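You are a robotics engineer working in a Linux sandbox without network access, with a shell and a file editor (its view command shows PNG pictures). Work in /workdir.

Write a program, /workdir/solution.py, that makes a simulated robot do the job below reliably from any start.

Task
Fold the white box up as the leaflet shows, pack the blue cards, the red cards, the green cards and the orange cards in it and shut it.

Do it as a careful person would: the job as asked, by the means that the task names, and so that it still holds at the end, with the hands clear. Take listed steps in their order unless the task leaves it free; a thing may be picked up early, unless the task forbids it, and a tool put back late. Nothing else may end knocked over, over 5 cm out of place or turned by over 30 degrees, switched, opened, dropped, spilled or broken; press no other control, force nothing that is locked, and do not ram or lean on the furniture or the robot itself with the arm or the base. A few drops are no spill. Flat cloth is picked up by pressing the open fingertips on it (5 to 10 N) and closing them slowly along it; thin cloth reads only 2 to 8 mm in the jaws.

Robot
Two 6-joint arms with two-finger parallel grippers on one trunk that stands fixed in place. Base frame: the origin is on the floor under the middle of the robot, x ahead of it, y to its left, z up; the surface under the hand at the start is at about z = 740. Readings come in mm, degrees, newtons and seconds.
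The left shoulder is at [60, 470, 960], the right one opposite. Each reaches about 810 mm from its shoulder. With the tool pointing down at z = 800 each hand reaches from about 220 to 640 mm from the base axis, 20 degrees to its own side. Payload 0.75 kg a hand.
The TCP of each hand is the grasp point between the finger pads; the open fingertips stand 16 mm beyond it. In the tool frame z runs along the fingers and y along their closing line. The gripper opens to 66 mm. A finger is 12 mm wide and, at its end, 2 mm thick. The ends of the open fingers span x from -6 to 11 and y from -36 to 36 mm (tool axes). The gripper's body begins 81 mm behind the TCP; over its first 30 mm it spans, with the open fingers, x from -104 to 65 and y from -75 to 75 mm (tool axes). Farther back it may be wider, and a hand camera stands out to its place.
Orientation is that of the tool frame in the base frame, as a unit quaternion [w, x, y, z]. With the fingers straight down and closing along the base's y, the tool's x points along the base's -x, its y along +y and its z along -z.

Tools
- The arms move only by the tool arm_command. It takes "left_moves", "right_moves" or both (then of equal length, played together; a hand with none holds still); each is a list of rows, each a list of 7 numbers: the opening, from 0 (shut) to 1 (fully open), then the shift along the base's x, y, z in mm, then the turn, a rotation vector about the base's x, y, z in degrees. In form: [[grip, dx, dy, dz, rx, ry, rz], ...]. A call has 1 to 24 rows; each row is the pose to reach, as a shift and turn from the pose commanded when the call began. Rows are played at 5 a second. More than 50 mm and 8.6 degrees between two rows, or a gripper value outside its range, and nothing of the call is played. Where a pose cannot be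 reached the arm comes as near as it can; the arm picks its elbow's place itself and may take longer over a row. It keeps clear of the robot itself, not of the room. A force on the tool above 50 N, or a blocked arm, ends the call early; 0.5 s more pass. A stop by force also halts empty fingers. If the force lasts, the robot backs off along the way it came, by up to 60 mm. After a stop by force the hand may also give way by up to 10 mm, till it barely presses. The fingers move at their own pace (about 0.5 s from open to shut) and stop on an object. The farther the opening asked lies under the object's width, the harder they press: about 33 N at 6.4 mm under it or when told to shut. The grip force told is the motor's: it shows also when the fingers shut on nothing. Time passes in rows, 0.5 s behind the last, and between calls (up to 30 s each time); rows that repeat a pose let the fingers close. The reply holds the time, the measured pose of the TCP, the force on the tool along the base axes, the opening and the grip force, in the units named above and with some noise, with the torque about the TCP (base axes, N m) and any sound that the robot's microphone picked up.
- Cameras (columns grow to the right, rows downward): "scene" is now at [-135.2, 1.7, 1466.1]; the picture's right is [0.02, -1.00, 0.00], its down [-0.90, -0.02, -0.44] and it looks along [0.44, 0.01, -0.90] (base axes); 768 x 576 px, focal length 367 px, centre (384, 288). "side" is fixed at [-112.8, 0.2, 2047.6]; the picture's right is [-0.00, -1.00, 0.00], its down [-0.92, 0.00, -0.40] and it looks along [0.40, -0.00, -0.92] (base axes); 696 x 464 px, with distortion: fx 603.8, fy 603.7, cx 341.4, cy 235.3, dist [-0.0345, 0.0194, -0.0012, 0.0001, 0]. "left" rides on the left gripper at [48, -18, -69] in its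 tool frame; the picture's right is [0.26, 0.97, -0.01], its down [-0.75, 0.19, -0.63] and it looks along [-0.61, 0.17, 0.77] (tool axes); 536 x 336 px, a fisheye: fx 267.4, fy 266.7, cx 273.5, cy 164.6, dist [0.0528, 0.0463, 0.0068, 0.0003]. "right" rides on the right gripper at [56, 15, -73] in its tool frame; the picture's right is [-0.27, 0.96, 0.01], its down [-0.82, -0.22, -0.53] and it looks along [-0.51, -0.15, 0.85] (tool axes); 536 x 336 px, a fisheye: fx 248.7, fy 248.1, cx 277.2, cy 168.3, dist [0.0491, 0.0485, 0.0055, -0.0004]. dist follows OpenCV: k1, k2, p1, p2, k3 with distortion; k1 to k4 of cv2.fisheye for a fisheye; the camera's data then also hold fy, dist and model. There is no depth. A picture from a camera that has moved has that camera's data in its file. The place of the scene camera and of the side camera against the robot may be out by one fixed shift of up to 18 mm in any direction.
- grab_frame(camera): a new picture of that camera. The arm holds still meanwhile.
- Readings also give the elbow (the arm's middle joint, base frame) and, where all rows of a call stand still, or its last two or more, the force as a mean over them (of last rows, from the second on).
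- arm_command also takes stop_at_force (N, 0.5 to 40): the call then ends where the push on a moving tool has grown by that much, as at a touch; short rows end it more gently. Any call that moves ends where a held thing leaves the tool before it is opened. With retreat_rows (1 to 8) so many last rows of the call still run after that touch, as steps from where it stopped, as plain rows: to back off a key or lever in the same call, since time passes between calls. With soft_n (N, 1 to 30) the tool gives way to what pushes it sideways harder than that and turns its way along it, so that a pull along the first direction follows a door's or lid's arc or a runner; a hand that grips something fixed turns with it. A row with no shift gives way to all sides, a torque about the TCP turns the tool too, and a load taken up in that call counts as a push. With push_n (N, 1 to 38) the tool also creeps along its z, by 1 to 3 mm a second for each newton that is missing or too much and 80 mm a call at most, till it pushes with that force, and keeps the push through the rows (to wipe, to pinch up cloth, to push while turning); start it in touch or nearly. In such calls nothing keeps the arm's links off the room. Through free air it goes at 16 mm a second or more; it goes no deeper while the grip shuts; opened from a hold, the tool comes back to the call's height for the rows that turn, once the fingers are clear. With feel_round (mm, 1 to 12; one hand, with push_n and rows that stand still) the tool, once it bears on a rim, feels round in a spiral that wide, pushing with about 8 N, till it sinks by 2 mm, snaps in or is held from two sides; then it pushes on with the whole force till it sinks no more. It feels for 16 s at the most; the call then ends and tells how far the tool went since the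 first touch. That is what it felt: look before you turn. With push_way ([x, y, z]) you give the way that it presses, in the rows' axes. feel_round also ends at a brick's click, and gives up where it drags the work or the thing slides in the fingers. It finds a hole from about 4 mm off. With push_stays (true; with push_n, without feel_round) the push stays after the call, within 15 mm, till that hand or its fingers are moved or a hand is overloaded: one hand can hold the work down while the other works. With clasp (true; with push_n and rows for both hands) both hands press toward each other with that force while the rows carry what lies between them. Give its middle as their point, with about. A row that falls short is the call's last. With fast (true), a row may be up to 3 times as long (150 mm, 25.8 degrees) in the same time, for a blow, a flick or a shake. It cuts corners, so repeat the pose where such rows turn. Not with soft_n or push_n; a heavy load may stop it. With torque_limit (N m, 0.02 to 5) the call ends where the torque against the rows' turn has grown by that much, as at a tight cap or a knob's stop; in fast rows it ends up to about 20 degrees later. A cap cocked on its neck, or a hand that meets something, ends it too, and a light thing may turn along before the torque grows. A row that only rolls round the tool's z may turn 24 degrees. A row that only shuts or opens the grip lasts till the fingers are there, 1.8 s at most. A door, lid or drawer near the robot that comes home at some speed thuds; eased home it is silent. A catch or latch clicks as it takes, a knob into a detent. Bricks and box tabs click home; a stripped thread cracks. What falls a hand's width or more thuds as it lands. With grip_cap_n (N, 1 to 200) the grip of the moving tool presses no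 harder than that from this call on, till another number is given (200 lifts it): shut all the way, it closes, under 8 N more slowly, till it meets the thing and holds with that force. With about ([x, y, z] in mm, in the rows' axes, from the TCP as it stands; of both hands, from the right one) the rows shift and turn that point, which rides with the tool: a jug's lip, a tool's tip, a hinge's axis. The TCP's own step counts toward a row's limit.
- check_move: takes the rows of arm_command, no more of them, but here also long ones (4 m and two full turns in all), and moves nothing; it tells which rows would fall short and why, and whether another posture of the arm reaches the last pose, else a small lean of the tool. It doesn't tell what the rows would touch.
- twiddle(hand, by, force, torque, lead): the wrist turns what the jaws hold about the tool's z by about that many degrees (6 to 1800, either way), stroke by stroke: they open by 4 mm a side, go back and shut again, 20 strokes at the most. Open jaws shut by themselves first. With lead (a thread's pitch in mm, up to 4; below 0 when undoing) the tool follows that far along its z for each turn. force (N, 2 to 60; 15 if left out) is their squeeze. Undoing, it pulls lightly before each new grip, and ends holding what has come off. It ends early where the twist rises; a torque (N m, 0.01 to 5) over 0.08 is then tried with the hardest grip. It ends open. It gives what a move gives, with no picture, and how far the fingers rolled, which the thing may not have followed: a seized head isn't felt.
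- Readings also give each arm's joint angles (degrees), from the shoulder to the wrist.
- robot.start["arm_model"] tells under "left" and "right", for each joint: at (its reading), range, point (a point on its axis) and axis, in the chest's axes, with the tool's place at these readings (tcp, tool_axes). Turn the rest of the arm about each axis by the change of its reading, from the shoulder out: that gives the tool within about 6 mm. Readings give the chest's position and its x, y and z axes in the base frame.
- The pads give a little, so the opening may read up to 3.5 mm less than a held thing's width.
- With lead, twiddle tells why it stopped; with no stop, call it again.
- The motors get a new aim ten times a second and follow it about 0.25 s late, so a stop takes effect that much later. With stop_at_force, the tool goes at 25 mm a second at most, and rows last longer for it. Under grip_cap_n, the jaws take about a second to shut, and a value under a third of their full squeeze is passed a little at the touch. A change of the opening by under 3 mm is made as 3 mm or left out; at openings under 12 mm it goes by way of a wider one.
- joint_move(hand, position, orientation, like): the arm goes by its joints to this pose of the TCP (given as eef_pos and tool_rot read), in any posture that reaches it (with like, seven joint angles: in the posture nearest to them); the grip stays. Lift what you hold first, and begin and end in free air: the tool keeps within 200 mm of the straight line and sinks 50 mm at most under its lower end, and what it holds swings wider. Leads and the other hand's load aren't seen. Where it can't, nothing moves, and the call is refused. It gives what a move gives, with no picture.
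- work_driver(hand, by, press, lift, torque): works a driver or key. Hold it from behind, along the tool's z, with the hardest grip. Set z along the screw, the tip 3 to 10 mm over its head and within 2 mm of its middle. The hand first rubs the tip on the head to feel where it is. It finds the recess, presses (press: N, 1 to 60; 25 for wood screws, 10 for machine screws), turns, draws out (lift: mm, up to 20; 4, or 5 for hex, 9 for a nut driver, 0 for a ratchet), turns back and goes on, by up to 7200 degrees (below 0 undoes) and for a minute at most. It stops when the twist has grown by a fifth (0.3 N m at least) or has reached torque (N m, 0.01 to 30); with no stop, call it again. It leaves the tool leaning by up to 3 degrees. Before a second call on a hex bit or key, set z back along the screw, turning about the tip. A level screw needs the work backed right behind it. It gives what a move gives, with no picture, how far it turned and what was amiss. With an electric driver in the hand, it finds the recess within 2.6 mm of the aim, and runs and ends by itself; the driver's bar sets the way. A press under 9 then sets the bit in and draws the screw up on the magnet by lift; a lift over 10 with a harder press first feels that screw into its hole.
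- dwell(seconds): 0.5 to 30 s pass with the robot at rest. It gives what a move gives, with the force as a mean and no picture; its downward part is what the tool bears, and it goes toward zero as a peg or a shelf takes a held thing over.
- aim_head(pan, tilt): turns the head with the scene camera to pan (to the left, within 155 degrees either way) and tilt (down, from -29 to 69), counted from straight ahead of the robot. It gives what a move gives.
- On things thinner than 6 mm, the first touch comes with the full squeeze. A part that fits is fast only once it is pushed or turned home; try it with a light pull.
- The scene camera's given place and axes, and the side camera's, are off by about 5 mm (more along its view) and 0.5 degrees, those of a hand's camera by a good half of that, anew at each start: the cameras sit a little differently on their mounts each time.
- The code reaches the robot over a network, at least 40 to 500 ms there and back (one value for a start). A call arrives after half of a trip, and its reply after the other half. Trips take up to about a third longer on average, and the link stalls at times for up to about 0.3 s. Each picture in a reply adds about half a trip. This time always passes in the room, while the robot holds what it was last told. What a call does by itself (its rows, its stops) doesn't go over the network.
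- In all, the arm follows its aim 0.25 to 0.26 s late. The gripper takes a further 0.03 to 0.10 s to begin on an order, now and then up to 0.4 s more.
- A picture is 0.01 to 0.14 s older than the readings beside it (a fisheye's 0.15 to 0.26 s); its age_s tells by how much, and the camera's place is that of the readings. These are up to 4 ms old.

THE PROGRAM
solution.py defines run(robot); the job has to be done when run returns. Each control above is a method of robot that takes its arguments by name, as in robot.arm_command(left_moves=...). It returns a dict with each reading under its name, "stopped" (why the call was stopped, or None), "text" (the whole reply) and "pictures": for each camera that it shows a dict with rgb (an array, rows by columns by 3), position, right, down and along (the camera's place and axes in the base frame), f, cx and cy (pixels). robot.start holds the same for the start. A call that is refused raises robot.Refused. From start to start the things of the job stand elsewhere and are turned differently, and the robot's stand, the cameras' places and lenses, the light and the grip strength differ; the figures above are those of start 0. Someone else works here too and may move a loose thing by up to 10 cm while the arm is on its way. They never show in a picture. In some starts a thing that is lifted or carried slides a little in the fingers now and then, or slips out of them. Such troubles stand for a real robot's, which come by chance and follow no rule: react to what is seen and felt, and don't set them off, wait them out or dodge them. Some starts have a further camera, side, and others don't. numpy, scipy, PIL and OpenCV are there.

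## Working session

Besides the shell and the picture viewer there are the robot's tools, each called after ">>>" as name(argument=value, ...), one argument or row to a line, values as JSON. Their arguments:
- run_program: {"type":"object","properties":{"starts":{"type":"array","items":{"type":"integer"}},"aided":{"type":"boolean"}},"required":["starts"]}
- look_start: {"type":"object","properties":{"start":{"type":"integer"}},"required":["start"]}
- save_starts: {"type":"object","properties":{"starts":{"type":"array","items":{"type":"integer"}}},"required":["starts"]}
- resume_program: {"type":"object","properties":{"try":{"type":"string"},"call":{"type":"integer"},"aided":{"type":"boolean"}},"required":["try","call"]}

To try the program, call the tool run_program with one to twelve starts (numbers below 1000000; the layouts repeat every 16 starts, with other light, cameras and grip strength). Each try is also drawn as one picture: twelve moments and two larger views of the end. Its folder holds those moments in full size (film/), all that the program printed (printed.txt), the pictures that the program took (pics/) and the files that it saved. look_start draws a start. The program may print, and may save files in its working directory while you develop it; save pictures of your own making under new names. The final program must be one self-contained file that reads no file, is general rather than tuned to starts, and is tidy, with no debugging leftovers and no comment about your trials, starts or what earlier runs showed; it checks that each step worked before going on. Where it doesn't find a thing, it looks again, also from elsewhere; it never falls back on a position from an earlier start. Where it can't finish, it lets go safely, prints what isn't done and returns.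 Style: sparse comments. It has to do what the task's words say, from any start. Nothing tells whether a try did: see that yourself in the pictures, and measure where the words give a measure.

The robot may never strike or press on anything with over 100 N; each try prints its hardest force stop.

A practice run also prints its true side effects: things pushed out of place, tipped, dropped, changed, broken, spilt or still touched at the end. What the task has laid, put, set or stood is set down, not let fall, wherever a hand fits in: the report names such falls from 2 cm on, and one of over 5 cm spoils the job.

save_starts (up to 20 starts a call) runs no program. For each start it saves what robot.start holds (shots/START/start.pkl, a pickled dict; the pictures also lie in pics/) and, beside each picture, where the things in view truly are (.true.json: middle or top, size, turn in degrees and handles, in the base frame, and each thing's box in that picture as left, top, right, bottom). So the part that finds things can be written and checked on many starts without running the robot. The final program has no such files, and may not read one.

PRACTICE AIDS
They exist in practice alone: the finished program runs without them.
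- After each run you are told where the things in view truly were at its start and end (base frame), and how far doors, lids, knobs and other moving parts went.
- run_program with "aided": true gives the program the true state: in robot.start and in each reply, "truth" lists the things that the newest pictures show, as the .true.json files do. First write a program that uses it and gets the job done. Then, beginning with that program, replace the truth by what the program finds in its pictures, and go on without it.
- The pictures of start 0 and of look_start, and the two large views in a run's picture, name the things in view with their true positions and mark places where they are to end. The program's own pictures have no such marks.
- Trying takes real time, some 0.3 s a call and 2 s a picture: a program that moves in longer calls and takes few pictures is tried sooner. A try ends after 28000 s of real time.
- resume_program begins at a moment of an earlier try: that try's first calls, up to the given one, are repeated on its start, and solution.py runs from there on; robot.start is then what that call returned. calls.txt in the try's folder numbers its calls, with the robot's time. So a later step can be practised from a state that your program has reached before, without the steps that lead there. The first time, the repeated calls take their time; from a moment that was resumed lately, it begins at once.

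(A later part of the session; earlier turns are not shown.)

>>> resume_program(
  try="067_start23",
  call=611,
  aided=true,
)

```text
start 23: the program ran to its end; ended at 1379 s after 104 calls; force stops 0; side effects: none; picture: runs/068_start23/film.png
truly, at the start (base frame, mm): white box middle [490.0, -18.0, 747.0], turned -3.0 degrees; blue cards middle [533.0, 363.0, 755.0], turned 51.0 degrees; white box inside top [490.0, -16.0, 748.0], turned -3.0 degrees; red cards middle [523.0, -344.0, 755.0], turned -115.0 degrees; green cards middle [405.0, 371.0, 755.0], turned -165.0 degrees; orange cards middle [331.0, -349.0, 755.0], turned 101.0 degrees; white box left front ear middle [354.0, -119.0, 747.0], turned to -0.0 degrees (shut 90.0, open 0.0); white box left back ear middle [364.0, 94.0, 747.0], turned to 0.0 degrees (shut 90.0, open 0.0); white box left lid wing middle [380.0, 198.0, 747.0], turned to 0.0 degrees (shut 90.0, open 0.0); white box left side middle [359.0, -11.0, 747.0], turned to 0.0 degrees (shut 90.0, open 0.0); white box front wall middle [485.0, -124.0, 747.0], turned to -0.0 degrees (shut 90.0, open 0.0); white box wall top middle [483.0, -152.0, 747.0], turned to -0.0 degrees (shut 90.0, open 0.0); white box inner wall middle [482.0, -179.0, 747.0], turned to -0.0 degrees (shut 90.0, open 0.0); white box back wall middle [495.0, 88.0, 747.0], turned to -0.0 degrees (shut 90.0, open 0.0); white box lid middle [500.0, 189.0, 747.0], turned to 0.0 degrees (shut 90.0, open 0.0); white box lid flap middle [505.0, 286.0, 747.0], turned to 0.0 degrees (shut 90.0, open 0.0)
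truly, at the end (base frame, mm): white box middle [409.0, -33.0, 747.0], turned -1.0 degrees; blue cards middle [368.0, -25.0, 758.0], turned -92.0 degrees; white box inside top [409.0, -31.0, 748.0], turned -1.0 degrees; red cards middle [446.0, -28.0, 758.0], turned 88.0 degrees; green cards middle [446.0, -27.0, 776.0], turned -92.0 degrees; orange cards middle [366.0, -27.0, 776.0], turned -92.0 degrees; white box left front ear middle [330.0, -111.0, 772.0], turned to 89.6 degrees (shut 90.0, open 0.0); white box wall top middle [408.0, -111.0, 796.0], turned to 91.6 degrees (shut 90.0, open 0.0); white box front wall middle [408.0, -115.0, 772.0], turned to 89.4 degrees (shut 90.0, open 0.0); white box inner wall middle [408.0, -108.0, 772.0], turned to 87.8 degrees (shut 90.0, open 0.0); white box lid flap middle [408.0, -103.0, 773.0], turned to 86.2 degrees (shut 90.0, open 0.0); white box left back ear middle [330.0, 46.0, 772.0], turned to 89.7 degrees (shut 90.0, open 0.0); white box right front ear middle [485.0, -112.0, 772.0], turned to 89.6 degrees (shut 90.0, open 0.0); white box left side middle [302.0, -32.0, 772.0], turned to 89.4 degrees (shut 90.0, open 0.0); white box left lid wing middle [307.0, -28.0, 776.0], turned to 90.4 degrees (shut 90.0, open 0.0); white box back wall middle [409.0, 50.0, 772.0], turned to 87.7 degrees (shut 90.0, open 0.0)
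truly, parts that move: white box left front ear turns from 90 (shut) to 0 (open) degrees: -0 at the start, -3.4 to 172 on the way, 89.6 at the end; white box left back ear turns from 90 (shut) to 0 (open) degrees: 0 at the start, -13.3 to 172 on the way, 89.7 at the end; white box left lid wing turns from 90 (shut) to 0 (open) degrees: 0 at the start, 0 to 172 on the way, 90.4 at the end; white box left side turns from 90 (shut) to 0 (open) degrees: 0 at the start, 0 to 137.1 on the way, 89.4 at the end; white box front wall turns from 90 (shut) to 0 (open) degrees: -0 at the start, -0 to 91.6 on the way, 89.4 at the end; white box wall top turns from 90 (shut) to 0 (open) degrees: -0 at the start, -0 to 158 on the way, 91.6 at the end; white box inner wall turns from 90 (shut) to 0 (open) degrees: -0 at the start, -0 to 110.5 on the way, 87.8 at the end; white box back wall turns from 90 (shut) to 0 (open) degrees: -0 at the start, -1 to 90.6 on the way, 87.7 at the end
```

```bash
cd /workdir && W=150 ./lg
```

```text
## runs/068_start23 09:38
618 look [65, 44, 41] err -1.0 0.0 y-0.3 top-7 inner-33 fw+19 nbe+11| (410 -27 747 0 0) front=89 inner=90 Lbe=81 Lfe=90 Lwing=91 Lside=90 flap=63 Rbe=
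623 look [76, 56, 67] err -0.9 0.2 y-0.2 top-7 inner-33 nbe+11| 
625 packs
639 look [81, 58, 71] err 0.2 0.3 y-0.3 top-8 inner-32 nbe+11| (418 -121 747 1 0) 
644 folded (59 222 12) d(-2 -3 4) F(-1 2 13) g23.5 | Rwing=172
653 look [77, 60, 65] err 0.3 0.2 y-0.4 top-8 inner-32 nbe+11| Rwing=96
653 == CKPT squaring t=1249 | 
655 packs
669 look [71, 53, 62] err -1.1 -0.0 y-0.8 top-9 inner-31 nbe+11| (409 -33 747 0 0) inner=88 top=91
675 raised (-1 174 192) d(-1 -1 -3) F(-7 7 -6) g1.8 | back=50 Lbe=86 lid=13 flap=48
684 look [72, 15, 45] err -1.4 -0.0 y-0.8 top-9 inner-31 nbe+6| back=16 lid=2 flap=62
684 == CKPT lifting t=1316 | 
691 ajar (4 36 79) d(4 3 1) F(-5 6 5) g63.8 | back=91 Lbe=92 lid=58
695 look [90, 35] err -1.0 0.1 y0.5 top-9 inner-31| 
697 tuck (2 -67 95) d(2 1 2) F(-4 -7 2) g58.9 | lid=60 flap=103
698 in (0 -73 55) d(0 0 -2) F(1 -1 0) g58.9 | lid=74 flap=106
702 look [84, 53] err -2.1 0.8 y0.5 top-9 inner-31| lid=79 flap=96
706 shut (-1 -55 53) d(-1 -1 -2) F(0 -1 3) g58.9 | back=88 Lbe=89 lid=93 flap=86 Rbe=89
714 look [86, 83, 66] err -1.7 0.4 y0.3 top-9 inner-31| 
714 == CKPT shutting t=1372 | 
715 DONE
```

```bash
cd /workdir; TRIES=5 ./build all; rm -rf src_069; cp -r src src_069
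```

```text
(no output)
```

>>> run_program(
  starts=[33,34,35,36,37,38,39,40,41,45,46,47],
  aided=true,
)

```text
start 33: the program ran to its end; ended at 1091 s after 542 calls; force stops 0; side effects: none; picture: runs/069_start33/film.png
truly, at the start (base frame, mm): white box middle [463.0, -114.0, 746.0], turned 6.0 degrees; blue cards middle [418.0, 276.0, 753.0], turned -55.0 degrees; white box inside top [463.0, -112.0, 748.0], turned 6.0 degrees; red cards middle [442.0, -388.0, 753.0], turned 84.0 degrees; green cards middle [610.0, 339.0, 753.0], turned -167.0 degrees; orange cards middle [533.0, -365.0, 753.0], turned -89.0 degrees; white box left front ear middle [344.0, -234.0, 746.0], turned to -0.0 degrees (shut 90.0, open 0.0); white box front wall middle [474.0, -219.0, 746.0], turned to -0.0 degrees (shut 90.0, open 0.0); white box wall top middle [477.0, -247.0, 746.0], turned to -0.0 degrees (shut 90.0, open 0.0); white box inner wall middle [480.0, -274.0, 746.0], turned to -0.0 degrees (shut 90.0, open 0.0); white box left side middle [333.0, -128.0, 746.0], turned to 0.0 degrees (shut 90.0, open 0.0); white box left lid wing middle [320.0, 83.0, 746.0], turned to 0.0 degrees (shut 90.0, open 0.0); white box left back ear middle [322.0, -22.0, 746.0], turned to 0.0 degrees (shut 90.0, open 0.0); white box lid middle [441.0, 93.0, 746.0], turned to 0.0 degrees (shut 90.0, open 0.0); white box right front ear middle [605.0, -206.0, 746.0], turned to -0.0 degrees (shut 90.0, open 0.0); white box lid flap middle [431.0, 189.0, 746.0], turned to 0.0 degrees (shut 90.0, open 0.0)
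truly, at the end (base frame, mm): white box middle [404.0, -26.0, 746.0], turned 0.0 degrees; blue cards middle [362.0, -17.0, 756.0], turned 90.0 degrees; white box inside top [404.0, -24.0, 748.0], turned 0.0 degrees; red cards middle [445.0, -24.0, 756.0], turned 89.0 degrees; green cards middle [445.0, -19.0, 773.0], turned 89.0 degrees; orange cards middle [365.0, -23.0, 773.0], turned -90.0 degrees; white box left front ear middle [326.0, -103.0, 771.0], turned to 89.6 degrees (shut 90.0, open 0.0); white box wall top middle [404.0, -104.0, 795.0], turned to 87.8 degrees (shut 90.0, open 0.0); white box front wall middle [404.0, -107.0, 771.0], turned to 89.4 degrees (shut 90.0, open 0.0); white box inner wall middle [404.0, -100.0, 771.0], turned to 91.4 degrees (shut 90.0, open 0.0); white box lid flap middle [404.0, -96.0, 773.0], turned to 86.5 degrees (shut 90.0, open 0.0); white box left back ear middle [326.0, 53.0, 771.0], turned to 89.5 degrees (shut 90.0, open 0.0); white box right front ear middle [481.0, -105.0, 771.0], turned to 89.6 degrees (shut 90.0, open 0.0); white box left side middle [297.0, -25.0, 771.0], turned to 89.3 degrees (shut 90.0, open 0.0); white box left lid wing middle [302.0, -21.0, 775.0], turned to 90.1 degrees (shut 90.0, open 0.0); white box back wall middle [405.0, 57.0, 771.0], turned to 87.5 degrees (shut 90.0, open 0.0)
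truly, parts that move: white box left front ear turns from 90 (shut) to 0 (open) degrees: -0 at the start, -3.2 to 172 on the way, 89.6 at the end; white box front wall turns from 90 (shut) to 0 (open) degrees: -0 at the start, -0 to 91.6 on the way, 89.4 at the end; white box wall top turns from 90 (shut) to 0 (open) degrees: -0 at the start, -0 to 157.8 on the way, 87.8 at the end; white box inner wall turns from 90 (shut) to 0 (open) degrees: -0 at the start, -0 to 110.1 on the way, 91.4 at the end; white box left side turns from 90 (shut) to 0 (open) degrees: 0 at the start, -0.1 to 136.8 on the way, 89.3 at the end; white box left lid wing turns from 90 (shut) to 0 (open) degrees: 0 at the start, -0.2 to 172 on the way, 90.1 at the end; white box left back ear turns from 90 (shut) to 0 (open) degrees: 0 at the start, -12.8 to 172 on the way, 89.5 at the end; white box lid turns from 90 (shut) to 0 (open) degrees: 0 at the start, -0.6 to 93.2 on the way, 93.2 at the end
packing the blue cards: a finger landed on the blue cards
DONE

start 34: the program ran to its end; ended at 1152 s after 517 calls; force stops 0; side effects: none; picture: runs/069_start34/film.png
truly, at the start (base frame, mm): white box middle [397.0, -72.0, 749.0], turned 14.0 degrees; blue cards middle [385.0, -375.0, 757.0], turned 126.0 degrees; white box inside top [397.0, -70.0, 750.0], turned 14.0 degrees; red cards middle [650.0, -229.0, 757.0], turned 118.0 degrees; green cards middle [271.0, 359.0, 757.0], turned -46.0 degrees; orange cards middle [431.0, 387.0, 757.0], turned -110.0 degrees; white box lid middle [346.0, 129.0, 749.0], turned to 0.0 degrees (shut 90.0, open 0.0); white box left side middle [270.0, -104.0, 749.0], turned to 0.0 degrees (shut 90.0, open 0.0);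 white box left front ear middle [296.0, -208.0, 749.0], turned to -0.0 degrees (shut 90.0, open 0.0); white box back wall middle [371.0, 31.0, 749.0], turned to -0.0 degrees (shut 90.0, open 0.0); white box front wall middle [423.0, -175.0, 749.0], turned to -0.0 degrees (shut 90.0, open 0.0); white box left lid wing middle [228.0, 102.0, 749.0], turned to 0.0 degrees (shut 90.0, open 0.0); white box lid flap middle [322.0, 222.0, 749.0], turned to 0.0 degrees (shut 90.0, open 0.0); white box wall top middle [430.0, -202.0, 749.0], turned to -0.0 degrees (shut 90.0, open 0.0); white box right lid wing middle [462.0, 162.0, 749.0], turned to 0.0 degrees (shut 90.0, open 0.0); white box inner wall middle [437.0, -229.0, 749.0], turned to -0.0 degrees (shut 90.0, open 0.0)
truly, at the end (base frame, mm): white box middle [407.0, -29.0, 749.0], turned -1.0 degrees; blue cards middle [366.0, -22.0, 760.0], turned -91.0 degrees; white box inside top [407.0, -27.0, 750.0], turned -1.0 degrees; red cards middle [443.0, -24.0, 760.0], turned -91.0 degrees; green cards middle [445.0, -17.0, 778.0], turned 89.0 degrees; orange cards middle [364.0, -20.0, 778.0], turned -91.0 degrees; white box left front ear middle [329.0, -106.0, 773.0], turned to 89.6 degrees (shut 90.0, open 0.0); white box wall top middle [406.0, -107.0, 798.0], turned to 93.1 degrees (shut 90.0, open 0.0); white box front wall middle [406.0, -110.0, 774.0], turned to 89.4 degrees (shut 90.0, open 0.0); white box inner wall middle [406.0, -103.0, 773.0], turned to 86.0 degrees (shut 90.0, open 0.0); white box lid flap middle [406.0, -99.0, 775.0], turned to 86.2 degrees (shut 90.0, open 0.0); white box left back ear middle [329.0, 51.0, 773.0], turned to 89.5 degrees (shut 90.0, open 0.0); white box right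 front ear middle [483.0, -108.0, 774.0], turned to 89.6 degrees (shut 90.0, open 0.0); white box left side middle [300.0, -28.0, 774.0], turned to 90.6 degrees (shut 90.0, open 0.0); white box left lid wing middle [305.0, -23.0, 778.0], turned to 90.8 degrees (shut 90.0, open 0.0); white box back wall middle [407.0, 54.0, 774.0], turned to 87.5 degrees (shut 90.0, open 0.0)
truly, parts that move: white box lid turns from 90 (shut) to 0 (open) degrees: 0 at the start, -0.5 to 93.5 on the way, 93.5 at the end; white box left side turns from 90 (shut) to 0 (open) degrees: 0 at the start, 0 to 137.6 on the way, 90.6 at the end; white box left front ear turns from 90 (shut) to 0 (open) degrees: -0 at the start, -6 to 172 on the way, 89.6 at the end; white box back wall turns from 90 (shut) to 0 (open) degrees: -0 at the start, -0.2 to 90.6 on the way, 87.5 at the end; white box front wall turns from 90 (shut) to 0 (open) degrees: -0 at the start, -0 to 91.5 on the way, 89.4 at the end; white box left lid wing turns from 90 (shut) to 0 (open) degrees: 0 at the start, 0 to 172 on the way, 90.8 at the end; white box lid flap turns from 90 (shut) to 0 (open) degrees: 0 at the start, 0 to 123.8 on the way, 86.2 at the end; white box wall top turns from 90 (shut) to 0 (open) degrees: -0 at the start, -0 to 157.7 on the way, 93.1 at the end
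DONE

start 35: the program ran to its end; ended at 1172 s after 614 calls; force stops 0; side effects: none; picture: runs/069_start35/film.png
truly, at the start (base frame, mm): white box middle [355.0, -21.0, 732.0], turned 6.0 degrees; blue cards middle [334.0, -354.0, 740.0], turned 179.0 degrees; white box inside top [355.0, -19.0, 733.0], turned 6.0 degrees; red cards middle [536.0, -380.0, 740.0], turned -41.0 degrees; green cards middle [339.0, 376.0, 740.0], turned -173.0 degrees; orange cards middle [569.0, 236.0, 740.0], turned -164.0 degrees; white box lid middle [332.0, 185.0, 732.0], turned to 0.0 degrees (shut 90.0, open 0.0); white box back wall middle [343.0, 84.0, 732.0], turned to -0.0 degrees (shut 90.0, open 0.0); white box right lid wing middle [452.0, 201.0, 732.0], turned to 0.0 degrees (shut 90.0, open 0.0); white box right back ear middle [474.0, 99.0, 732.0], turned to 0.0 degrees (shut 90.0, open 0.0); white box lid flap middle [321.0, 281.0, 732.0], turned to 0.0 degrees (shut 90.0, open 0.0); white box left lid wing middle [212.0, 175.0, 732.0], turned to 0.0 degrees (shut 90.0, open 0.0); white box right side middle [486.0, -7.0, 732.0], turned to 0.0 degrees (shut 90.0, open 0.0); white box left back ear middle [213.0, 69.0, 732.0], turned to 0.0 degrees (shut 90.0, open 0.0); white box inner wall middle [373.0, -182.0, 732.0], turned to -0.0 degrees (shut 90.0, open 0.0); white box wall top middle [370.0, -154.0, 732.0], turned to -0.0 degrees (shut 90.0, open 0.0)
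truly, at the end (base frame, mm): white box middle [397.0, -33.0, 732.0], turned -1.0 degrees; blue cards middle [356.0, -25.0, 743.0], turned 88.0 degrees; white box inside top [397.0, -31.0, 733.0], turned -1.0 degrees; red cards middle [436.0, -23.0, 743.0], turned 89.0 degrees; green cards middle [439.0, -22.0, 761.0], turned -90.0 degrees; orange cards middle [356.0, -19.0, 761.0], turned 88.0 degrees; white box left front ear middle [317.0, -109.0, 757.0], turned to 89.6 degrees (shut 90.0, open 0.0); white box wall top middle [395.0, -111.0, 781.0], turned to 86.1 degrees (shut 90.0, open 0.0); white box front wall middle [395.0, -115.0, 756.0], turned to 89.4 degrees (shut 90.0, open 0.0); white box inner wall middle [395.0, -107.0, 757.0], turned to 93.1 degrees (shut 90.0, open 0.0); white box lid flap middle [395.0, -103.0, 758.0], turned to 86.3 degrees (shut 90.0, open 0.0); white box left back ear middle [319.0, 48.0, 757.0], turned to 89.5 degrees (shut 90.0, open 0.0); white box right front ear middle [472.0, -113.0, 757.0], turned to 89.6 degrees (shut 90.0, open 0.0); white box left side middle [290.0, -30.0, 756.0], turned to 89.4 degrees (shut 90.0, open 0.0); white box left lid wing middle [294.0, -26.0, 761.0], turned to 89.2 degrees (shut 90.0, open 0.0); white box back wall middle [399.0, 50.0, 756.0], turned to 87.5 degrees (shut 90.0, open 0.0)
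truly, parts that move: white box lid turns from 90 (shut) to 0 (open) degrees: 0 at the start, -0.5 to 93.4 on the way, 93.4 at the end; white box back wall turns from 90 (shut) to 0 (open) degrees: -0 at the start, -0.3 to 90.6 on the way, 87.5 at the end; white box right lid wing turns from 90 (shut) to 0 (open) degrees: 0 at the start, 0 to 172 on the way, 90.1 at the end; white box right back ear turns from 90 (shut) to 0 (open) degrees: 0 at the start, -10.6 to 172 on the way, 89.5 at the end; white box lid flap turns from 90 (shut) to 0 (open) degrees: 0 at the start, -0.1 to 125.7 on the way, 86.3 at the end; white box left lid wing turns from 90 (shut) to 0 (open) degrees: 0 at the start, 0 to 172 on the way, 89.2 at the end; white box right side turns from 90 (shut) to 0 (open) degrees: 0 at the start, 0 to 134.7 on the way, 89.4 at the end; white box left back ear turns from 90 (shut) to 0 (open) degrees: 0 at the start, -9.3 to 172 on the way, 89.5 at the end
packing the green cards: the green cards slipped out of the fingers
DONE

start 36: the program ran to its end; ended at 1134 s after 541 calls; force stops 0; side effects: none; picture: runs/069_start36/film.png
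truly, at the start (base frame, mm): white box middle [426.0, 64.0, 740.0], turned 176.0 degrees; blue cards middle [304.0, -374.0, 748.0], turned 161.0 degrees; white box inside top [426.0, 63.0, 742.0], turned 176.0 degrees; red cards middle [570.0, 404.0, 748.0], turned -108.0 degrees; green cards middle [307.0, 354.0, 748.0], turned -109.0 degrees; orange cards middle [437.0, -316.0, 748.0], turned -20.0 degrees; white box right lid wing middle [291.0, -137.0, 740.0], turned to 0.0 degrees (shut 90.0, open 0.0); white box lid middle [412.0, -142.0, 740.0], turned to 0.0 degrees (shut 90.0, open 0.0); white box right back ear middle [288.0, -32.0, 740.0], turned to 0.0 degrees (shut 90.0, open 0.0); white box back wall middle [419.0, -42.0, 740.0], turned to -0.0 degrees (shut 90.0, open 0.0); white box right front ear middle [303.0, 181.0, 740.0], turned to -0.0 degrees (shut 90.0, open 0.0); white box inner wall middle [437.0, 225.0, 740.0], turned to -0.0 degrees (shut 90.0, open 0.0); white box lid flap middle [405.0, -239.0, 740.0], turned to 0.0 degrees (shut 90.0, open 0.0); white box wall top middle [435.0, 198.0, 740.0], turned to -0.0 degrees (shut 90.0, open 0.0); white box front wall middle [434.0, 170.0, 740.0], turned to -0.0 degrees (shut 90.0, open 0.0); white box right side middle [295.0, 73.0, 740.0], turned to 0.0 degrees (shut 90.0, open 0.0)
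truly, at the end (base frame, mm): white box middle [401.0, 26.0, 740.0], turned 180.0 degrees; blue cards middle [362.0, 18.0, 751.0], turned 89.0 degrees; white box inside top [401.0, 24.0, 742.0], turned 180.0 degrees; red cards middle [440.0, 20.0, 751.0], turned 90.0 degrees; green cards middle [439.0, 22.0, 768.0], turned 89.0 degrees; orange cards middle [356.0, 21.0, 768.0], turned -89.0 degrees; white box right front ear middle [323.0, 105.0, 765.0], turned to 89.6 degrees (shut 90.0, open 0.0); white box wall top middle [401.0, 105.0, 790.0], turned to 86.2 degrees (shut 90.0, open 0.0); white box front wall middle [401.0, 108.0, 765.0], turned to 89.4 degrees (shut 90.0, open 0.0); white box inner wall middle [401.0, 101.0, 766.0], turned to 93.0 degrees (shut 90.0, open 0.0); white box lid flap middle [401.0, 96.0, 765.0], turned to 85.9 degrees (shut 90.0, open 0.0); white box right back ear middle [321.0, -52.0, 765.0], turned to 89.7 degrees (shut 90.0, open 0.0); white box back wall middle [400.0, -57.0, 765.0], turned to 87.6 degrees (shut 90.0, open 0.0); white box left front ear middle [478.0, 104.0, 765.0], turned to 89.6 degrees (shut 90.0, open 0.0); white box right side middle [294.0, 26.0, 765.0], turned to 89.4 degrees (shut 90.0, open 0.0); white box right lid wing middle [299.0, 22.0, 768.0], turned to 90.7 degrees (shut 90.0, open 0.0)
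truly, parts that move: white box right lid wing turns from 90 (shut) to 0 (open) degrees: 0 at the start, -0.1 to 172 on the way, 90.7 at the end; white box lid turns from 90 (shut) to 0 (open) degrees: 0 at the start, -0.5 to 93.8 on the way, 93.8 at the end; white box right back ear turns from 90 (shut) to 0 (open) degrees: 0 at the start, -10.2 to 172 on the way, 89.7 at the end; white box back wall turns from 90 (shut) to 0 (open) degrees: -0 at the start, -0.7 to 90.6 on the way, 87.6 at the end; white box right front ear turns from 90 (shut) to 0 (open) degrees: -0 at the start, -2.7 to 172 on the way, 89.6 at the end; white box inner wall turns from 90 (shut) to 0 (open) degrees: -0 at the start, -0 to 112.9 on the way, 93 at the end; white box lid flap turns from 90 (shut) to 0 (open) degrees: 0 at the start, -0.1 to 124 on the way, 85.9 at the end; white box wall top turns from 90 (shut) to 0 (open) degrees: -0 at the start, -0 to 156.9 on the way, 86.2 at the end
packing the red cards: the red cards slipped out of the fingers
DONE

start 37: the program ran to its end; ended at 1196 s after 559 calls; force stops 0; side effects: none; picture: runs/069_start37/film.png
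truly, at the start (base frame, mm): white box middle [432.0, -111.0, 732.0], turned 2.0 degrees; blue cards middle [328.0, 316.0, 739.0], turned -85.0 degrees; white box inside top [432.0, -109.0, 733.0], turned 2.0 degrees; red cards middle [560.0, -346.0, 739.0], turned -24.0 degrees; green cards middle [459.0, 366.0, 739.0], turned 69.0 degrees; orange cards middle [374.0, -366.0, 739.0], turned 114.0 degrees; white box left lid wing middle [303.0, 94.0, 732.0], turned to 0.0 degrees (shut 90.0, open 0.0); white box lid middle [424.0, 96.0, 732.0], turned to 0.0 degrees (shut 90.0, open 0.0); white box left back ear middle [297.0, -11.0, 732.0], turned to 0.0 degrees (shut 90.0, open 0.0); white box left front ear middle [305.0, -224.0, 732.0], turned to -0.0 degrees (shut 90.0, open 0.0); white box back wall middle [428.0, -5.0, 732.0], turned to -0.0 degrees (shut 90.0, open 0.0); white box front wall middle [436.0, -217.0, 732.0], turned to -0.0 degrees (shut 90.0, open 0.0); white box wall top middle [437.0, -245.0, 732.0], turned to -0.0 degrees (shut 90.0, open 0.0); white box lid flap middle [420.0, 192.0, 732.0], turned to 0.0 degrees (shut 90.0, open 0.0); white box inner wall middle [438.0, -272.0, 732.0], turned to -0.0 degrees (shut 90.0, open 0.0); white box left side middle [301.0, -116.0, 732.0], turned to 0.0 degrees (shut 90.0, open 0.0)
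truly, at the end (base frame, mm): white box middle [407.0, -34.0, 732.0], turned 1.0 degrees; blue cards middle [364.0, -27.0, 742.0], turned 90.0 degrees; white box inside top [407.0, -32.0, 733.0], turned 1.0 degrees; red cards middle [445.0, -29.0, 742.0], turned 91.0 degrees; green cards middle [444.0, -24.0, 759.0], turned 90.0 degrees; orange cards middle [365.0, -32.0, 759.0], turned -89.0 degrees; white box left front ear middle [330.0, -113.0, 757.0], turned to 89.6 degrees (shut 90.0, open 0.0); white box wall top middle [408.0, -113.0, 781.0], turned to 86.8 degrees (shut 90.0, open 0.0); white box front wall middle [408.0, -116.0, 757.0], turned to 89.4 degrees (shut 90.0, open 0.0); white box inner wall middle [408.0, -109.0, 757.0], turned to 92.4 degrees (shut 90.0, open 0.0); white box lid flap middle [408.0, -104.0, 757.0], turned to 85.9 degrees (shut 90.0, open 0.0); white box left back ear middle [327.0, 43.0, 757.0], turned to 89.7 degrees (shut 90.0, open 0.0); white box right front ear middle [485.0, -111.0, 757.0], turned to 89.6 degrees (shut 90.0, open 0.0); white box left side middle [300.0, -35.0, 757.0], turned to 89.5 degrees (shut 90.0, open 0.0); white box left lid wing middle [305.0, -31.0, 760.0], turned to 90.4 degrees (shut 90.0, open 0.0); white box back wall middle [406.0, 49.0, 757.0], turned to 87.6 degrees (shut 90.0, open 0.0)
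truly, parts that move: white box left lid wing turns from 90 (shut) to 0 (open) degrees: 0 at the start, 0 to 172 on the way, 90.4 at the end; white box lid turns from 90 (shut) to 0 (open) degrees: 0 at the start, -0.2 to 93.8 on the way, 93.8 at the end; white box left back ear turns from 90 (shut) to 0 (open) degrees: 0 at the start, -14.7 to 172 on the way, 89.7 at the end; white box left front ear turns from 90 (shut) to 0 (open) degrees: -0 at the start, -3.2 to 172 on the way, 89.6 at the end; white box back wall turns from 90 (shut) to 0 (open) degrees: -0 at the start, -0.3 to 90.6 on the way, 87.6 at the end; white box front wall turns from 90 (shut) to 0 (open) degrees: -0 at the start, -0 to 91.5 on the way, 89.4 at the end; white box wall top turns from 90 (shut) to 0 (open) degrees: -0 at the start, -0 to 157.7 on the way, 86.8 at the end; white box lid flap turns from 90 (shut) to 0 (open) degrees: 0 at the start, 0 to 123.7 on the way, 85.9 at the end
laying the box ready: the blue cards slipped out of the fingers
DONE

start 38: the program ran to its end; ended at 1175 s after 587 calls; force stops 0; side effects: none; picture: runs/069_start38/film.png
truly, at the start (base frame, mm): white box middle [486.0, -121.0, 745.0], turned 8.0 degrees; blue cards middle [617.0, -347.0, 754.0], turned 105.0 degrees; white box inside top [485.0, -119.0, 747.0], turned 8.0 degrees; red cards middle [426.0, -471.0, 754.0], turned 65.0 degrees; green cards middle [419.0, 417.0, 754.0], turned -64.0 degrees; orange cards middle [379.0, 284.0, 754.0], turned 67.0 degrees; white box left lid wing middle [338.0, 72.0, 745.0], turned to 0.0 degrees (shut 90.0, open 0.0); white box left side middle [356.0, -138.0, 745.0], turned to 0.0 degrees (shut 90.0, open 0.0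); white box left front ear middle [370.0, -245.0, 745.0], turned to -0.0 degrees (shut 90.0, open 0.0); white box left back ear middle [342.0, -33.0, 745.0], turned to 0.0 degrees (shut 90.0, open 0.0); white box lid middle [458.0, 85.0, 745.0], turned to 0.0 degrees (shut 90.0, open 0.0); white box front wall middle [500.0, -226.0, 745.0], turned to -0.0 degrees (shut 90.0, open 0.0); white box lid flap middle [445.0, 181.0, 745.0], turned to 0.0 degrees (shut 90.0, open 0.0); white box back wall middle [471.0, -15.0, 745.0], turned to -0.0 degrees (shut 90.0, open 0.0); white box wall top middle [504.0, -254.0, 745.0], turned to -0.0 degrees (shut 90.0, open 0.0); white box inner wall middle [507.0, -281.0, 745.0], turned to -0.0 degrees (shut 90.0, open 0.0)
truly, at the end (base frame, mm): white box middle [402.0, -38.0, 745.0], turned -1.0 degrees; blue cards middle [359.0, -35.0, 757.0], turned -91.0 degrees; red cards middle [440.0, -37.0, 757.0], turned -91.0 degrees; green cards middle [443.0, -32.0, 776.0], turned 90.0 degrees; orange cards middle [361.0, -26.0, 776.0], turned -91.0 degrees; white box wall top middle [400.0, -116.0, 795.0], turned to 85.7 degrees (shut 90.0, open 0.0); white box front wall middle [400.0, -120.0, 770.0], turned to 89.4 degrees (shut 90.0, open 0.0); white box inner wall middle [400.0, -112.0, 771.0], turned to 93.5 degrees (shut 90.0, open 0.0); white box lid flap middle [400.0, -108.0, 770.0], turned to 85.7 degrees (shut 90.0, open 0.0); white box right front ear middle [477.0, -118.0, 770.0], turned to 89.6 degrees (shut 90.0, open 0.0); white box left front ear middle [322.0, -114.0, 770.0], turned to 89.6 degrees (shut 90.0, open 0.0); white box lid middle [402.0, -31.0, 792.0], turned to 94.0 degrees (shut 90.0, open 0.0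); white box right lid wing middle [503.0, -36.0, 773.0], turned to 90.7 degrees (shut 90.0, open 0.0); white box right side middle [508.0, -40.0, 770.0], turned to 89.5 degrees (shut 90.0, open 0.0); white box left lid wing middle [300.0, -31.0, 773.0], turned to 90.0 degrees (shut 90.0, open 0.0); white box left side middle [295.0, -35.0, 770.0], turned to 89.5 degrees (shut 90.0, open 0.0)
truly, parts that move: white box left lid wing turns from 90 (shut) to 0 (open) degrees: 0 at the start, -0.7 to 172 on the way, 90 at the end; white box left side turns from 90 (shut) to 0 (open) degrees: 0 at the start, -0.5 to 137.7 on the way, 89.5 at the end; white box left front ear turns from 90 (shut) to 0 (open) degrees: -0 at the start, -4.4 to 172 on the way, 89.6 at the end; white box left back ear turns from 90 (shut) to 0 (open) degrees: 0 at the start, -15.4 to 172 on the way, 89.7 at the end; white box lid turns from 90 (shut) to 0 (open) degrees: 0 at the start, -0.5 to 94 on the way, 94 at the end; white box front wall turns from 90 (shut) to 0 (open) degrees: -0 at the start, -0 to 91.5 on the way, 89.4 at the end; white box lid flap turns from 90 (shut) to 0 (open) degrees: 0 at the start, -0.1 to 128.5 on the way, 85.7 at the end; white box back wall turns from 90 (shut) to 0 (open) degrees: -0 at the start, -0.5 to 90.6 on the way, 87.6 at the end
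EXC

start 39: the program ran to its end; ended at 1183 s after 637 calls; force stops 0; side effects: none; picture: runs/069_start39/film.png
truly, at the start (base frame, mm): white box middle [490.0, -18.0, 747.0], turned -3.0 degrees; blue cards middle [533.0, 363.0, 755.0], turned 50.0 degrees; white box inside top [490.0, -16.0, 748.0], turned -3.0 degrees; red cards middle [523.0, -344.0, 755.0], turned -115.0 degrees; green cards middle [405.0, 371.0, 755.0], turned -165.0 degrees; orange cards middle [331.0, -349.0, 755.0], turned 101.0 degrees; white box left front ear middle [354.0, -119.0, 747.0], turned to -0.0 degrees (shut 90.0, open 0.0); white box left side middle [359.0, -11.0, 747.0], turned to 0.0 degrees (shut 90.0, open 0.0); white box front wall middle [485.0, -124.0, 747.0], turned to -0.0 degrees (shut 90.0, open 0.0); white box wall top middle [483.0, -152.0, 747.0], turned to -0.0 degrees (shut 90.0, open 0.0); white box left back ear middle [365.0, 94.0, 747.0], turned to 0.0 degrees (shut 90.0, open 0.0); white box inner wall middle [482.0, -179.0, 747.0], turned to -0.0 degrees (shut 90.0, open 0.0); white box left lid wing middle [380.0, 198.0, 747.0], turned to 0.0 degrees (shut 90.0, open 0.0); white box back wall middle [495.0, 88.0, 747.0], turned to -0.0 degrees (shut 90.0, open 0.0); white box lid middle [500.0, 189.0, 747.0], turned to 0.0 degrees (shut 90.0, open 0.0); white box lid flap middle [505.0, 286.0, 747.0], turned to 0.0 degrees (shut 90.0, open 0.0)
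truly, at the end (base frame, mm): white box middle [409.0, -28.0, 747.0], turned 0.0 degrees; blue cards middle [370.0, -17.0, 758.0], turned -90.0 degrees; white box inside top [409.0, -26.0, 748.0], turned 0.0 degrees; red cards middle [449.0, -20.0, 758.0], turned -91.0 degrees; green cards middle [449.0, -23.0, 776.0], turned -91.0 degrees; orange cards middle [366.0, -23.0, 776.0], turned -91.0 degrees; white box left front ear middle [331.0, -106.0, 772.0], turned to 89.6 degrees (shut 90.0, open 0.0); white box wall top middle [408.0, -107.0, 796.0], turned to 88.0 degrees (shut 90.0, open 0.0); white box front wall middle [408.0, -110.0, 772.0], turned to 89.4 degrees (shut 90.0, open 0.0); white box inner wall middle [408.0, -103.0, 772.0], turned to 91.2 degrees (shut 90.0, open 0.0); white box lid flap middle [408.0, -98.0, 773.0], turned to 86.2 degrees (shut 90.0, open 0.0); white box left back ear middle [330.0, 51.0, 772.0], turned to 89.4 degrees (shut 90.0, open 0.0); white box right front ear middle [486.0, -107.0, 772.0], turned to 89.6 degrees (shut 90.0, open 0.0); white box left side middle [302.0, -27.0, 772.0], turned to 89.6 degrees (shut 90.0, open 0.0); white box back wall middle [409.0, 55.0, 772.0], turned to 87.5 degrees (shut 90.0, open 0.0); white box left lid wing middle [307.0, -23.0, 776.0], turned to 89.9 degrees (shut 90.0, open 0.0)
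truly, parts that move: white box left front ear turns from 90 (shut) to 0 (open) degrees: -0 at the start, -5.6 to 172 on the way, 89.6 at the end; white box left side turns from 90 (shut) to 0 (open) degrees: 0 at the start, 0 to 138 on the way, 89.6 at the end; white box front wall turns from 90 (shut) to 0 (open) degrees: -0 at the start, -0 to 91.6 on the way, 89.4 at the end; white box wall top turns from 90 (shut) to 0 (open) degrees: -0 at the start, -0 to 157.4 on the way, 88 at the end; white box left back ear turns from 90 (shut) to 0 (open) degrees: 0 at the start, -9.9 to 172 on the way, 89.4 at the end; white box inner wall turns from 90 (shut) to 0 (open) degrees: -0 at the start, -0 to 106.9 on the way, 91.2 at the end; white box left lid wing turns from 90 (shut) to 0 (open) degrees: 0 at the start, 0 to 172 on the way, 89.9 at the end; white box back wall turns from 90 (shut) to 0 (open) degrees: -0 at the start, -1 to 90.5 on the way, 87.5 at the end
DONE

start 40: the program ran to its end; ended at 1108 s after 595 calls; force stops 0; side effects: none; picture: runs/069_start40/film.png
truly, at the start (base frame, mm): white box middle [478.0, -23.0, 750.0], turned 19.0 degrees; blue cards middle [368.0, 361.0, 758.0], turned -49.0 degrees; white box inside top [477.0, -22.0, 752.0], turned 19.0 degrees; red cards middle [499.0, 390.0, 758.0], turned 26.0 degrees; green cards middle [380.0, -296.0, 758.0], turned 159.0 degrees; orange cards middle [551.0, -263.0, 758.0], turned 110.0 degrees; white box lid middle [410.0, 172.0, 750.0], turned to 0.0 degrees (shut 90.0, open 0.0); white box lid flap middle [378.0, 264.0, 750.0], turned to 0.0 degrees (shut 90.0, open 0.0); white box left front ear middle [389.0, -168.0, 750.0], turned to -0.0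 degrees (shut 90.0, open 0.0); white box left lid wing middle [295.0, 136.0, 750.0], turned to 0.0 degrees (shut 90.0, open 0.0); white box back wall middle [443.0, 77.0, 750.0], turned to -0.0 degrees (shut 90.0, open 0.0); white box left side middle [354.0, -67.0, 750.0], turned to 0.0 degrees (shut 90.0, open 0.0); white box right lid wing middle [523.0, 215.0, 750.0], turned to 0.0 degrees (shut 90.0, open 0.0); white box left back ear middle [319.0, 33.0, 750.0], turned to 0.0 degrees (shut 90.0, open 0.0); white box wall top middle [522.0, -150.0, 750.0], turned to -0.0 degrees (shut 90.0, open 0.0); white box front wall middle [513.0, -124.0, 750.0], turned to -0.0 degrees (shut 90.0, open 0.0)
truly, at the end (base frame, mm): white box middle [410.0, -28.0, 750.0], turned -1.0 degrees; white box inside top [410.0, -27.0, 752.0], turned -1.0 degrees; red cards middle [450.0, -22.0, 761.0], turned 89.0 degrees; green cards middle [450.0, -24.0, 778.0], turned 89.0 degrees; orange cards middle [369.0, -23.0, 778.0], turned -91.0 degrees; white box left front ear middle [332.0, -105.0, 775.0], turned to 89.6 degrees (shut 90.0, open 0.0); white box wall top middle [409.0, -107.0, 799.0], turned to 88.1 degrees (shut 90.0, open 0.0); white box front wall middle [409.0, -110.0, 775.0], turned to 89.4 degrees (shut 90.0, open 0.0); white box inner wall middle [409.0, -103.0, 775.0], turned to 91.0 degrees (shut 90.0, open 0.0); white box lid flap middle [409.0, -98.0, 773.0], turned to 85.1 degrees (shut 90.0, open 0.0); white box left back ear middle [333.0, 52.0, 775.0], turned to 89.5 degrees (shut 90.0, open 0.0); white box right front ear middle [486.0, -108.0, 775.0], turned to 89.6 degrees (shut 90.0, open 0.0); white box left side middle [304.0, -26.0, 775.0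], turned to 89.9 degrees (shut 90.0, open 0.0); white box back wall middle [412.0, 54.0, 775.0], turned to 87.6 degrees (shut 90.0, open 0.0); white box left lid wing middle [308.0, -22.0, 777.0], turned to 89.6 degrees (shut 90.0, open 0.0); white box lid middle [410.0, -21.0, 796.0], turned to 94.6 degrees (shut 90.0, open 0.0)
truly, parts that move: white box lid turns from 90 (shut) to 0 (open) degrees: 0 at the start, -0.5 to 94.6 on the way, 94.6 at the end; white box lid flap turns from 90 (shut) to 0 (open) degrees: 0 at the start, 0 to 122.8 on the way, 85.1 at the end; white box left front ear turns from 90 (shut) to 0 (open) degrees: -0 at the start, -3 to 172 on the way, 89.6 at the end; white box left lid wing turns from 90 (shut) to 0 (open) degrees: 0 at the start, 0 to 172 on the way, 89.6 at the end; white box back wall turns from 90 (shut) to 0 (open) degrees: -0 at the start, -0.9 to 90.6 on the way, 87.6 at the end; white box left side turns from 90 (shut) to 0 (open) degrees: 0 at the start, 0 to 136.8 on the way, 89.9 at the end; white box right lid wing turns from 90 (shut) to 0 (open) degrees: 0 at the start, 0 to 172 on the way, 88.5 at the end; white box left back ear turns from 90 (shut) to 0 (open) degrees: 0 at the start, -8.2 to 172 on the way, 89.5 at the end
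laying the box ready: the green cards slipped out of the fingers
laying the box ready: the green cards were moved
DONE

start 41: the program ran to its end; ended at 1020 s after 471 calls; force stops 0; side effects: none; picture: runs/069_start41/film.png
truly, at the start (base frame, mm): white box middle [420.0, -64.0, 745.0], turned -14.0 degrees; blue cards middle [456.0, -349.0, 752.0], turned -167.0 degrees; white box inside top [420.0, -62.0, 746.0], turned -14.0 degrees; red cards middle [527.0, 320.0, 752.0], turned -91.0 degrees; green cards middle [413.0, 316.0, 752.0], turned -129.0 degrees; orange cards middle [293.0, -338.0, 752.0], turned -112.0 degrees; white box left front ear middle [267.0, -136.0, 745.0], turned to -0.0 degrees (shut 90.0, open 0.0); white box front wall middle [394.0, -167.0, 745.0], turned to -0.0 degrees (shut 90.0, open 0.0); white box wall top middle [387.0, -194.0, 745.0], turned to -0.0 degrees (shut 90.0, open 0.0); white box inner wall middle [380.0, -220.0, 745.0], turned to -0.0 degrees (shut 90.0, open 0.0); white box left side middle [293.0, -31.0, 745.0], turned to 0.0 degrees (shut 90.0, open 0.0); white box left back ear middle [319.0, 71.0, 745.0], turned to 0.0 degrees (shut 90.0, open 0.0); white box left lid wing middle [355.0, 170.0, 745.0], turned to 0.0 degrees (shut 90.0, open 0.0); white box right front ear middle [520.0, -200.0, 745.0], turned to -0.0 degrees (shut 90.0, open 0.0); white box back wall middle [446.0, 39.0, 745.0], turned to -0.0 degrees (shut 90.0, open 0.0); white box right side middle [547.0, -96.0, 745.0], turned to 0.0 degrees (shut 90.0, open 0.0)
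truly, at the end (base frame, mm): white box middle [399.0, -26.0, 745.0], turned 0.0 degrees; blue cards middle [362.0, -21.0, 755.0], turned 89.0 degrees; white box inside top [399.0, -24.0, 746.0], turned 0.0 degrees; red cards middle [527.0, 320.0, 752.0], turned -91.0 degrees; green cards middle [428.0, 413.0, 752.0], turned -129.0 degrees; orange cards middle [281.0, -368.0, 752.0], turned -180.0 degrees; white box lid flap middle [400.0, 267.0, 763.0], turned to 62.3 degrees (shut 90.0, open 0.0); white box left lid wing middle [298.0, 185.0, 764.0], turned to 91.6 degrees (shut 90.0, open 0.0); white box lid middle [399.0, 182.0, 745.0], turned to -0.0 degrees (shut 90.0, open 0.0); white box left front ear middle [322.0, -104.0, 769.0], turned to 89.6 degrees (shut 90.0, open 0.0); white box wall top middle [399.0, -104.0, 794.0], turned to 90.6 degrees (shut 90.0, open 0.0); white box front wall middle [399.0, -107.0, 770.0], turned to 89.4 degrees (shut 90.0, open 0.0); white box inner wall middle [399.0, -100.0, 770.0], turned to 88.5 degrees (shut 90.0, open 0.0); white box right lid wing middle [502.0, 185.0, 764.0], turned to 87.3 degrees (shut 90.0, open 0.0); white box left back ear middle [320.0, 56.0, 769.0], turned to 83.5 degrees (shut 90.0, open 0.0); white box back wall middle [399.0, 81.0, 745.0], turned to 0.0 degrees (shut 90.0, open 0.0)
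truly, parts that move: white box left front ear turns from 90 (shut) to 0 (open) degrees: -0 at the start, -6.3 to 172 on the way, 89.6 at the end; white box front wall turns from 90 (shut) to 0 (open) degrees: -0 at the start, -0 to 91.5 on the way, 89.4 at the end; white box wall top turns from 90 (shut) to 0 (open) degrees: -0 at the start, -0 to 157.5 on the way, 90.6 at the end; white box inner wall turns from 90 (shut) to 0 (open) degrees: -0 at the start, -0 to 105.7 on the way, 88.5 at the end; white box left side turns from 90 (shut) to 0 (open) degrees: 0 at the start, 0 to 138.4 on the way, 90.4 at the end; white box left back ear turns from 90 (shut) to 0 (open) degrees: 0 at the start, -11 to 172 on the way, 83.5 at the end; white box left lid wing turns from 90 (shut) to 0 (open) degrees: 0 at the start, 0 to 172 on the way, 91.6 at the end; white box right front ear turns from 90 (shut) to 0 (open) degrees: -0 at the start, -0.4 to 172 on the way, 89.6 at the end
laying the box ready: the green cards were moved
EXC

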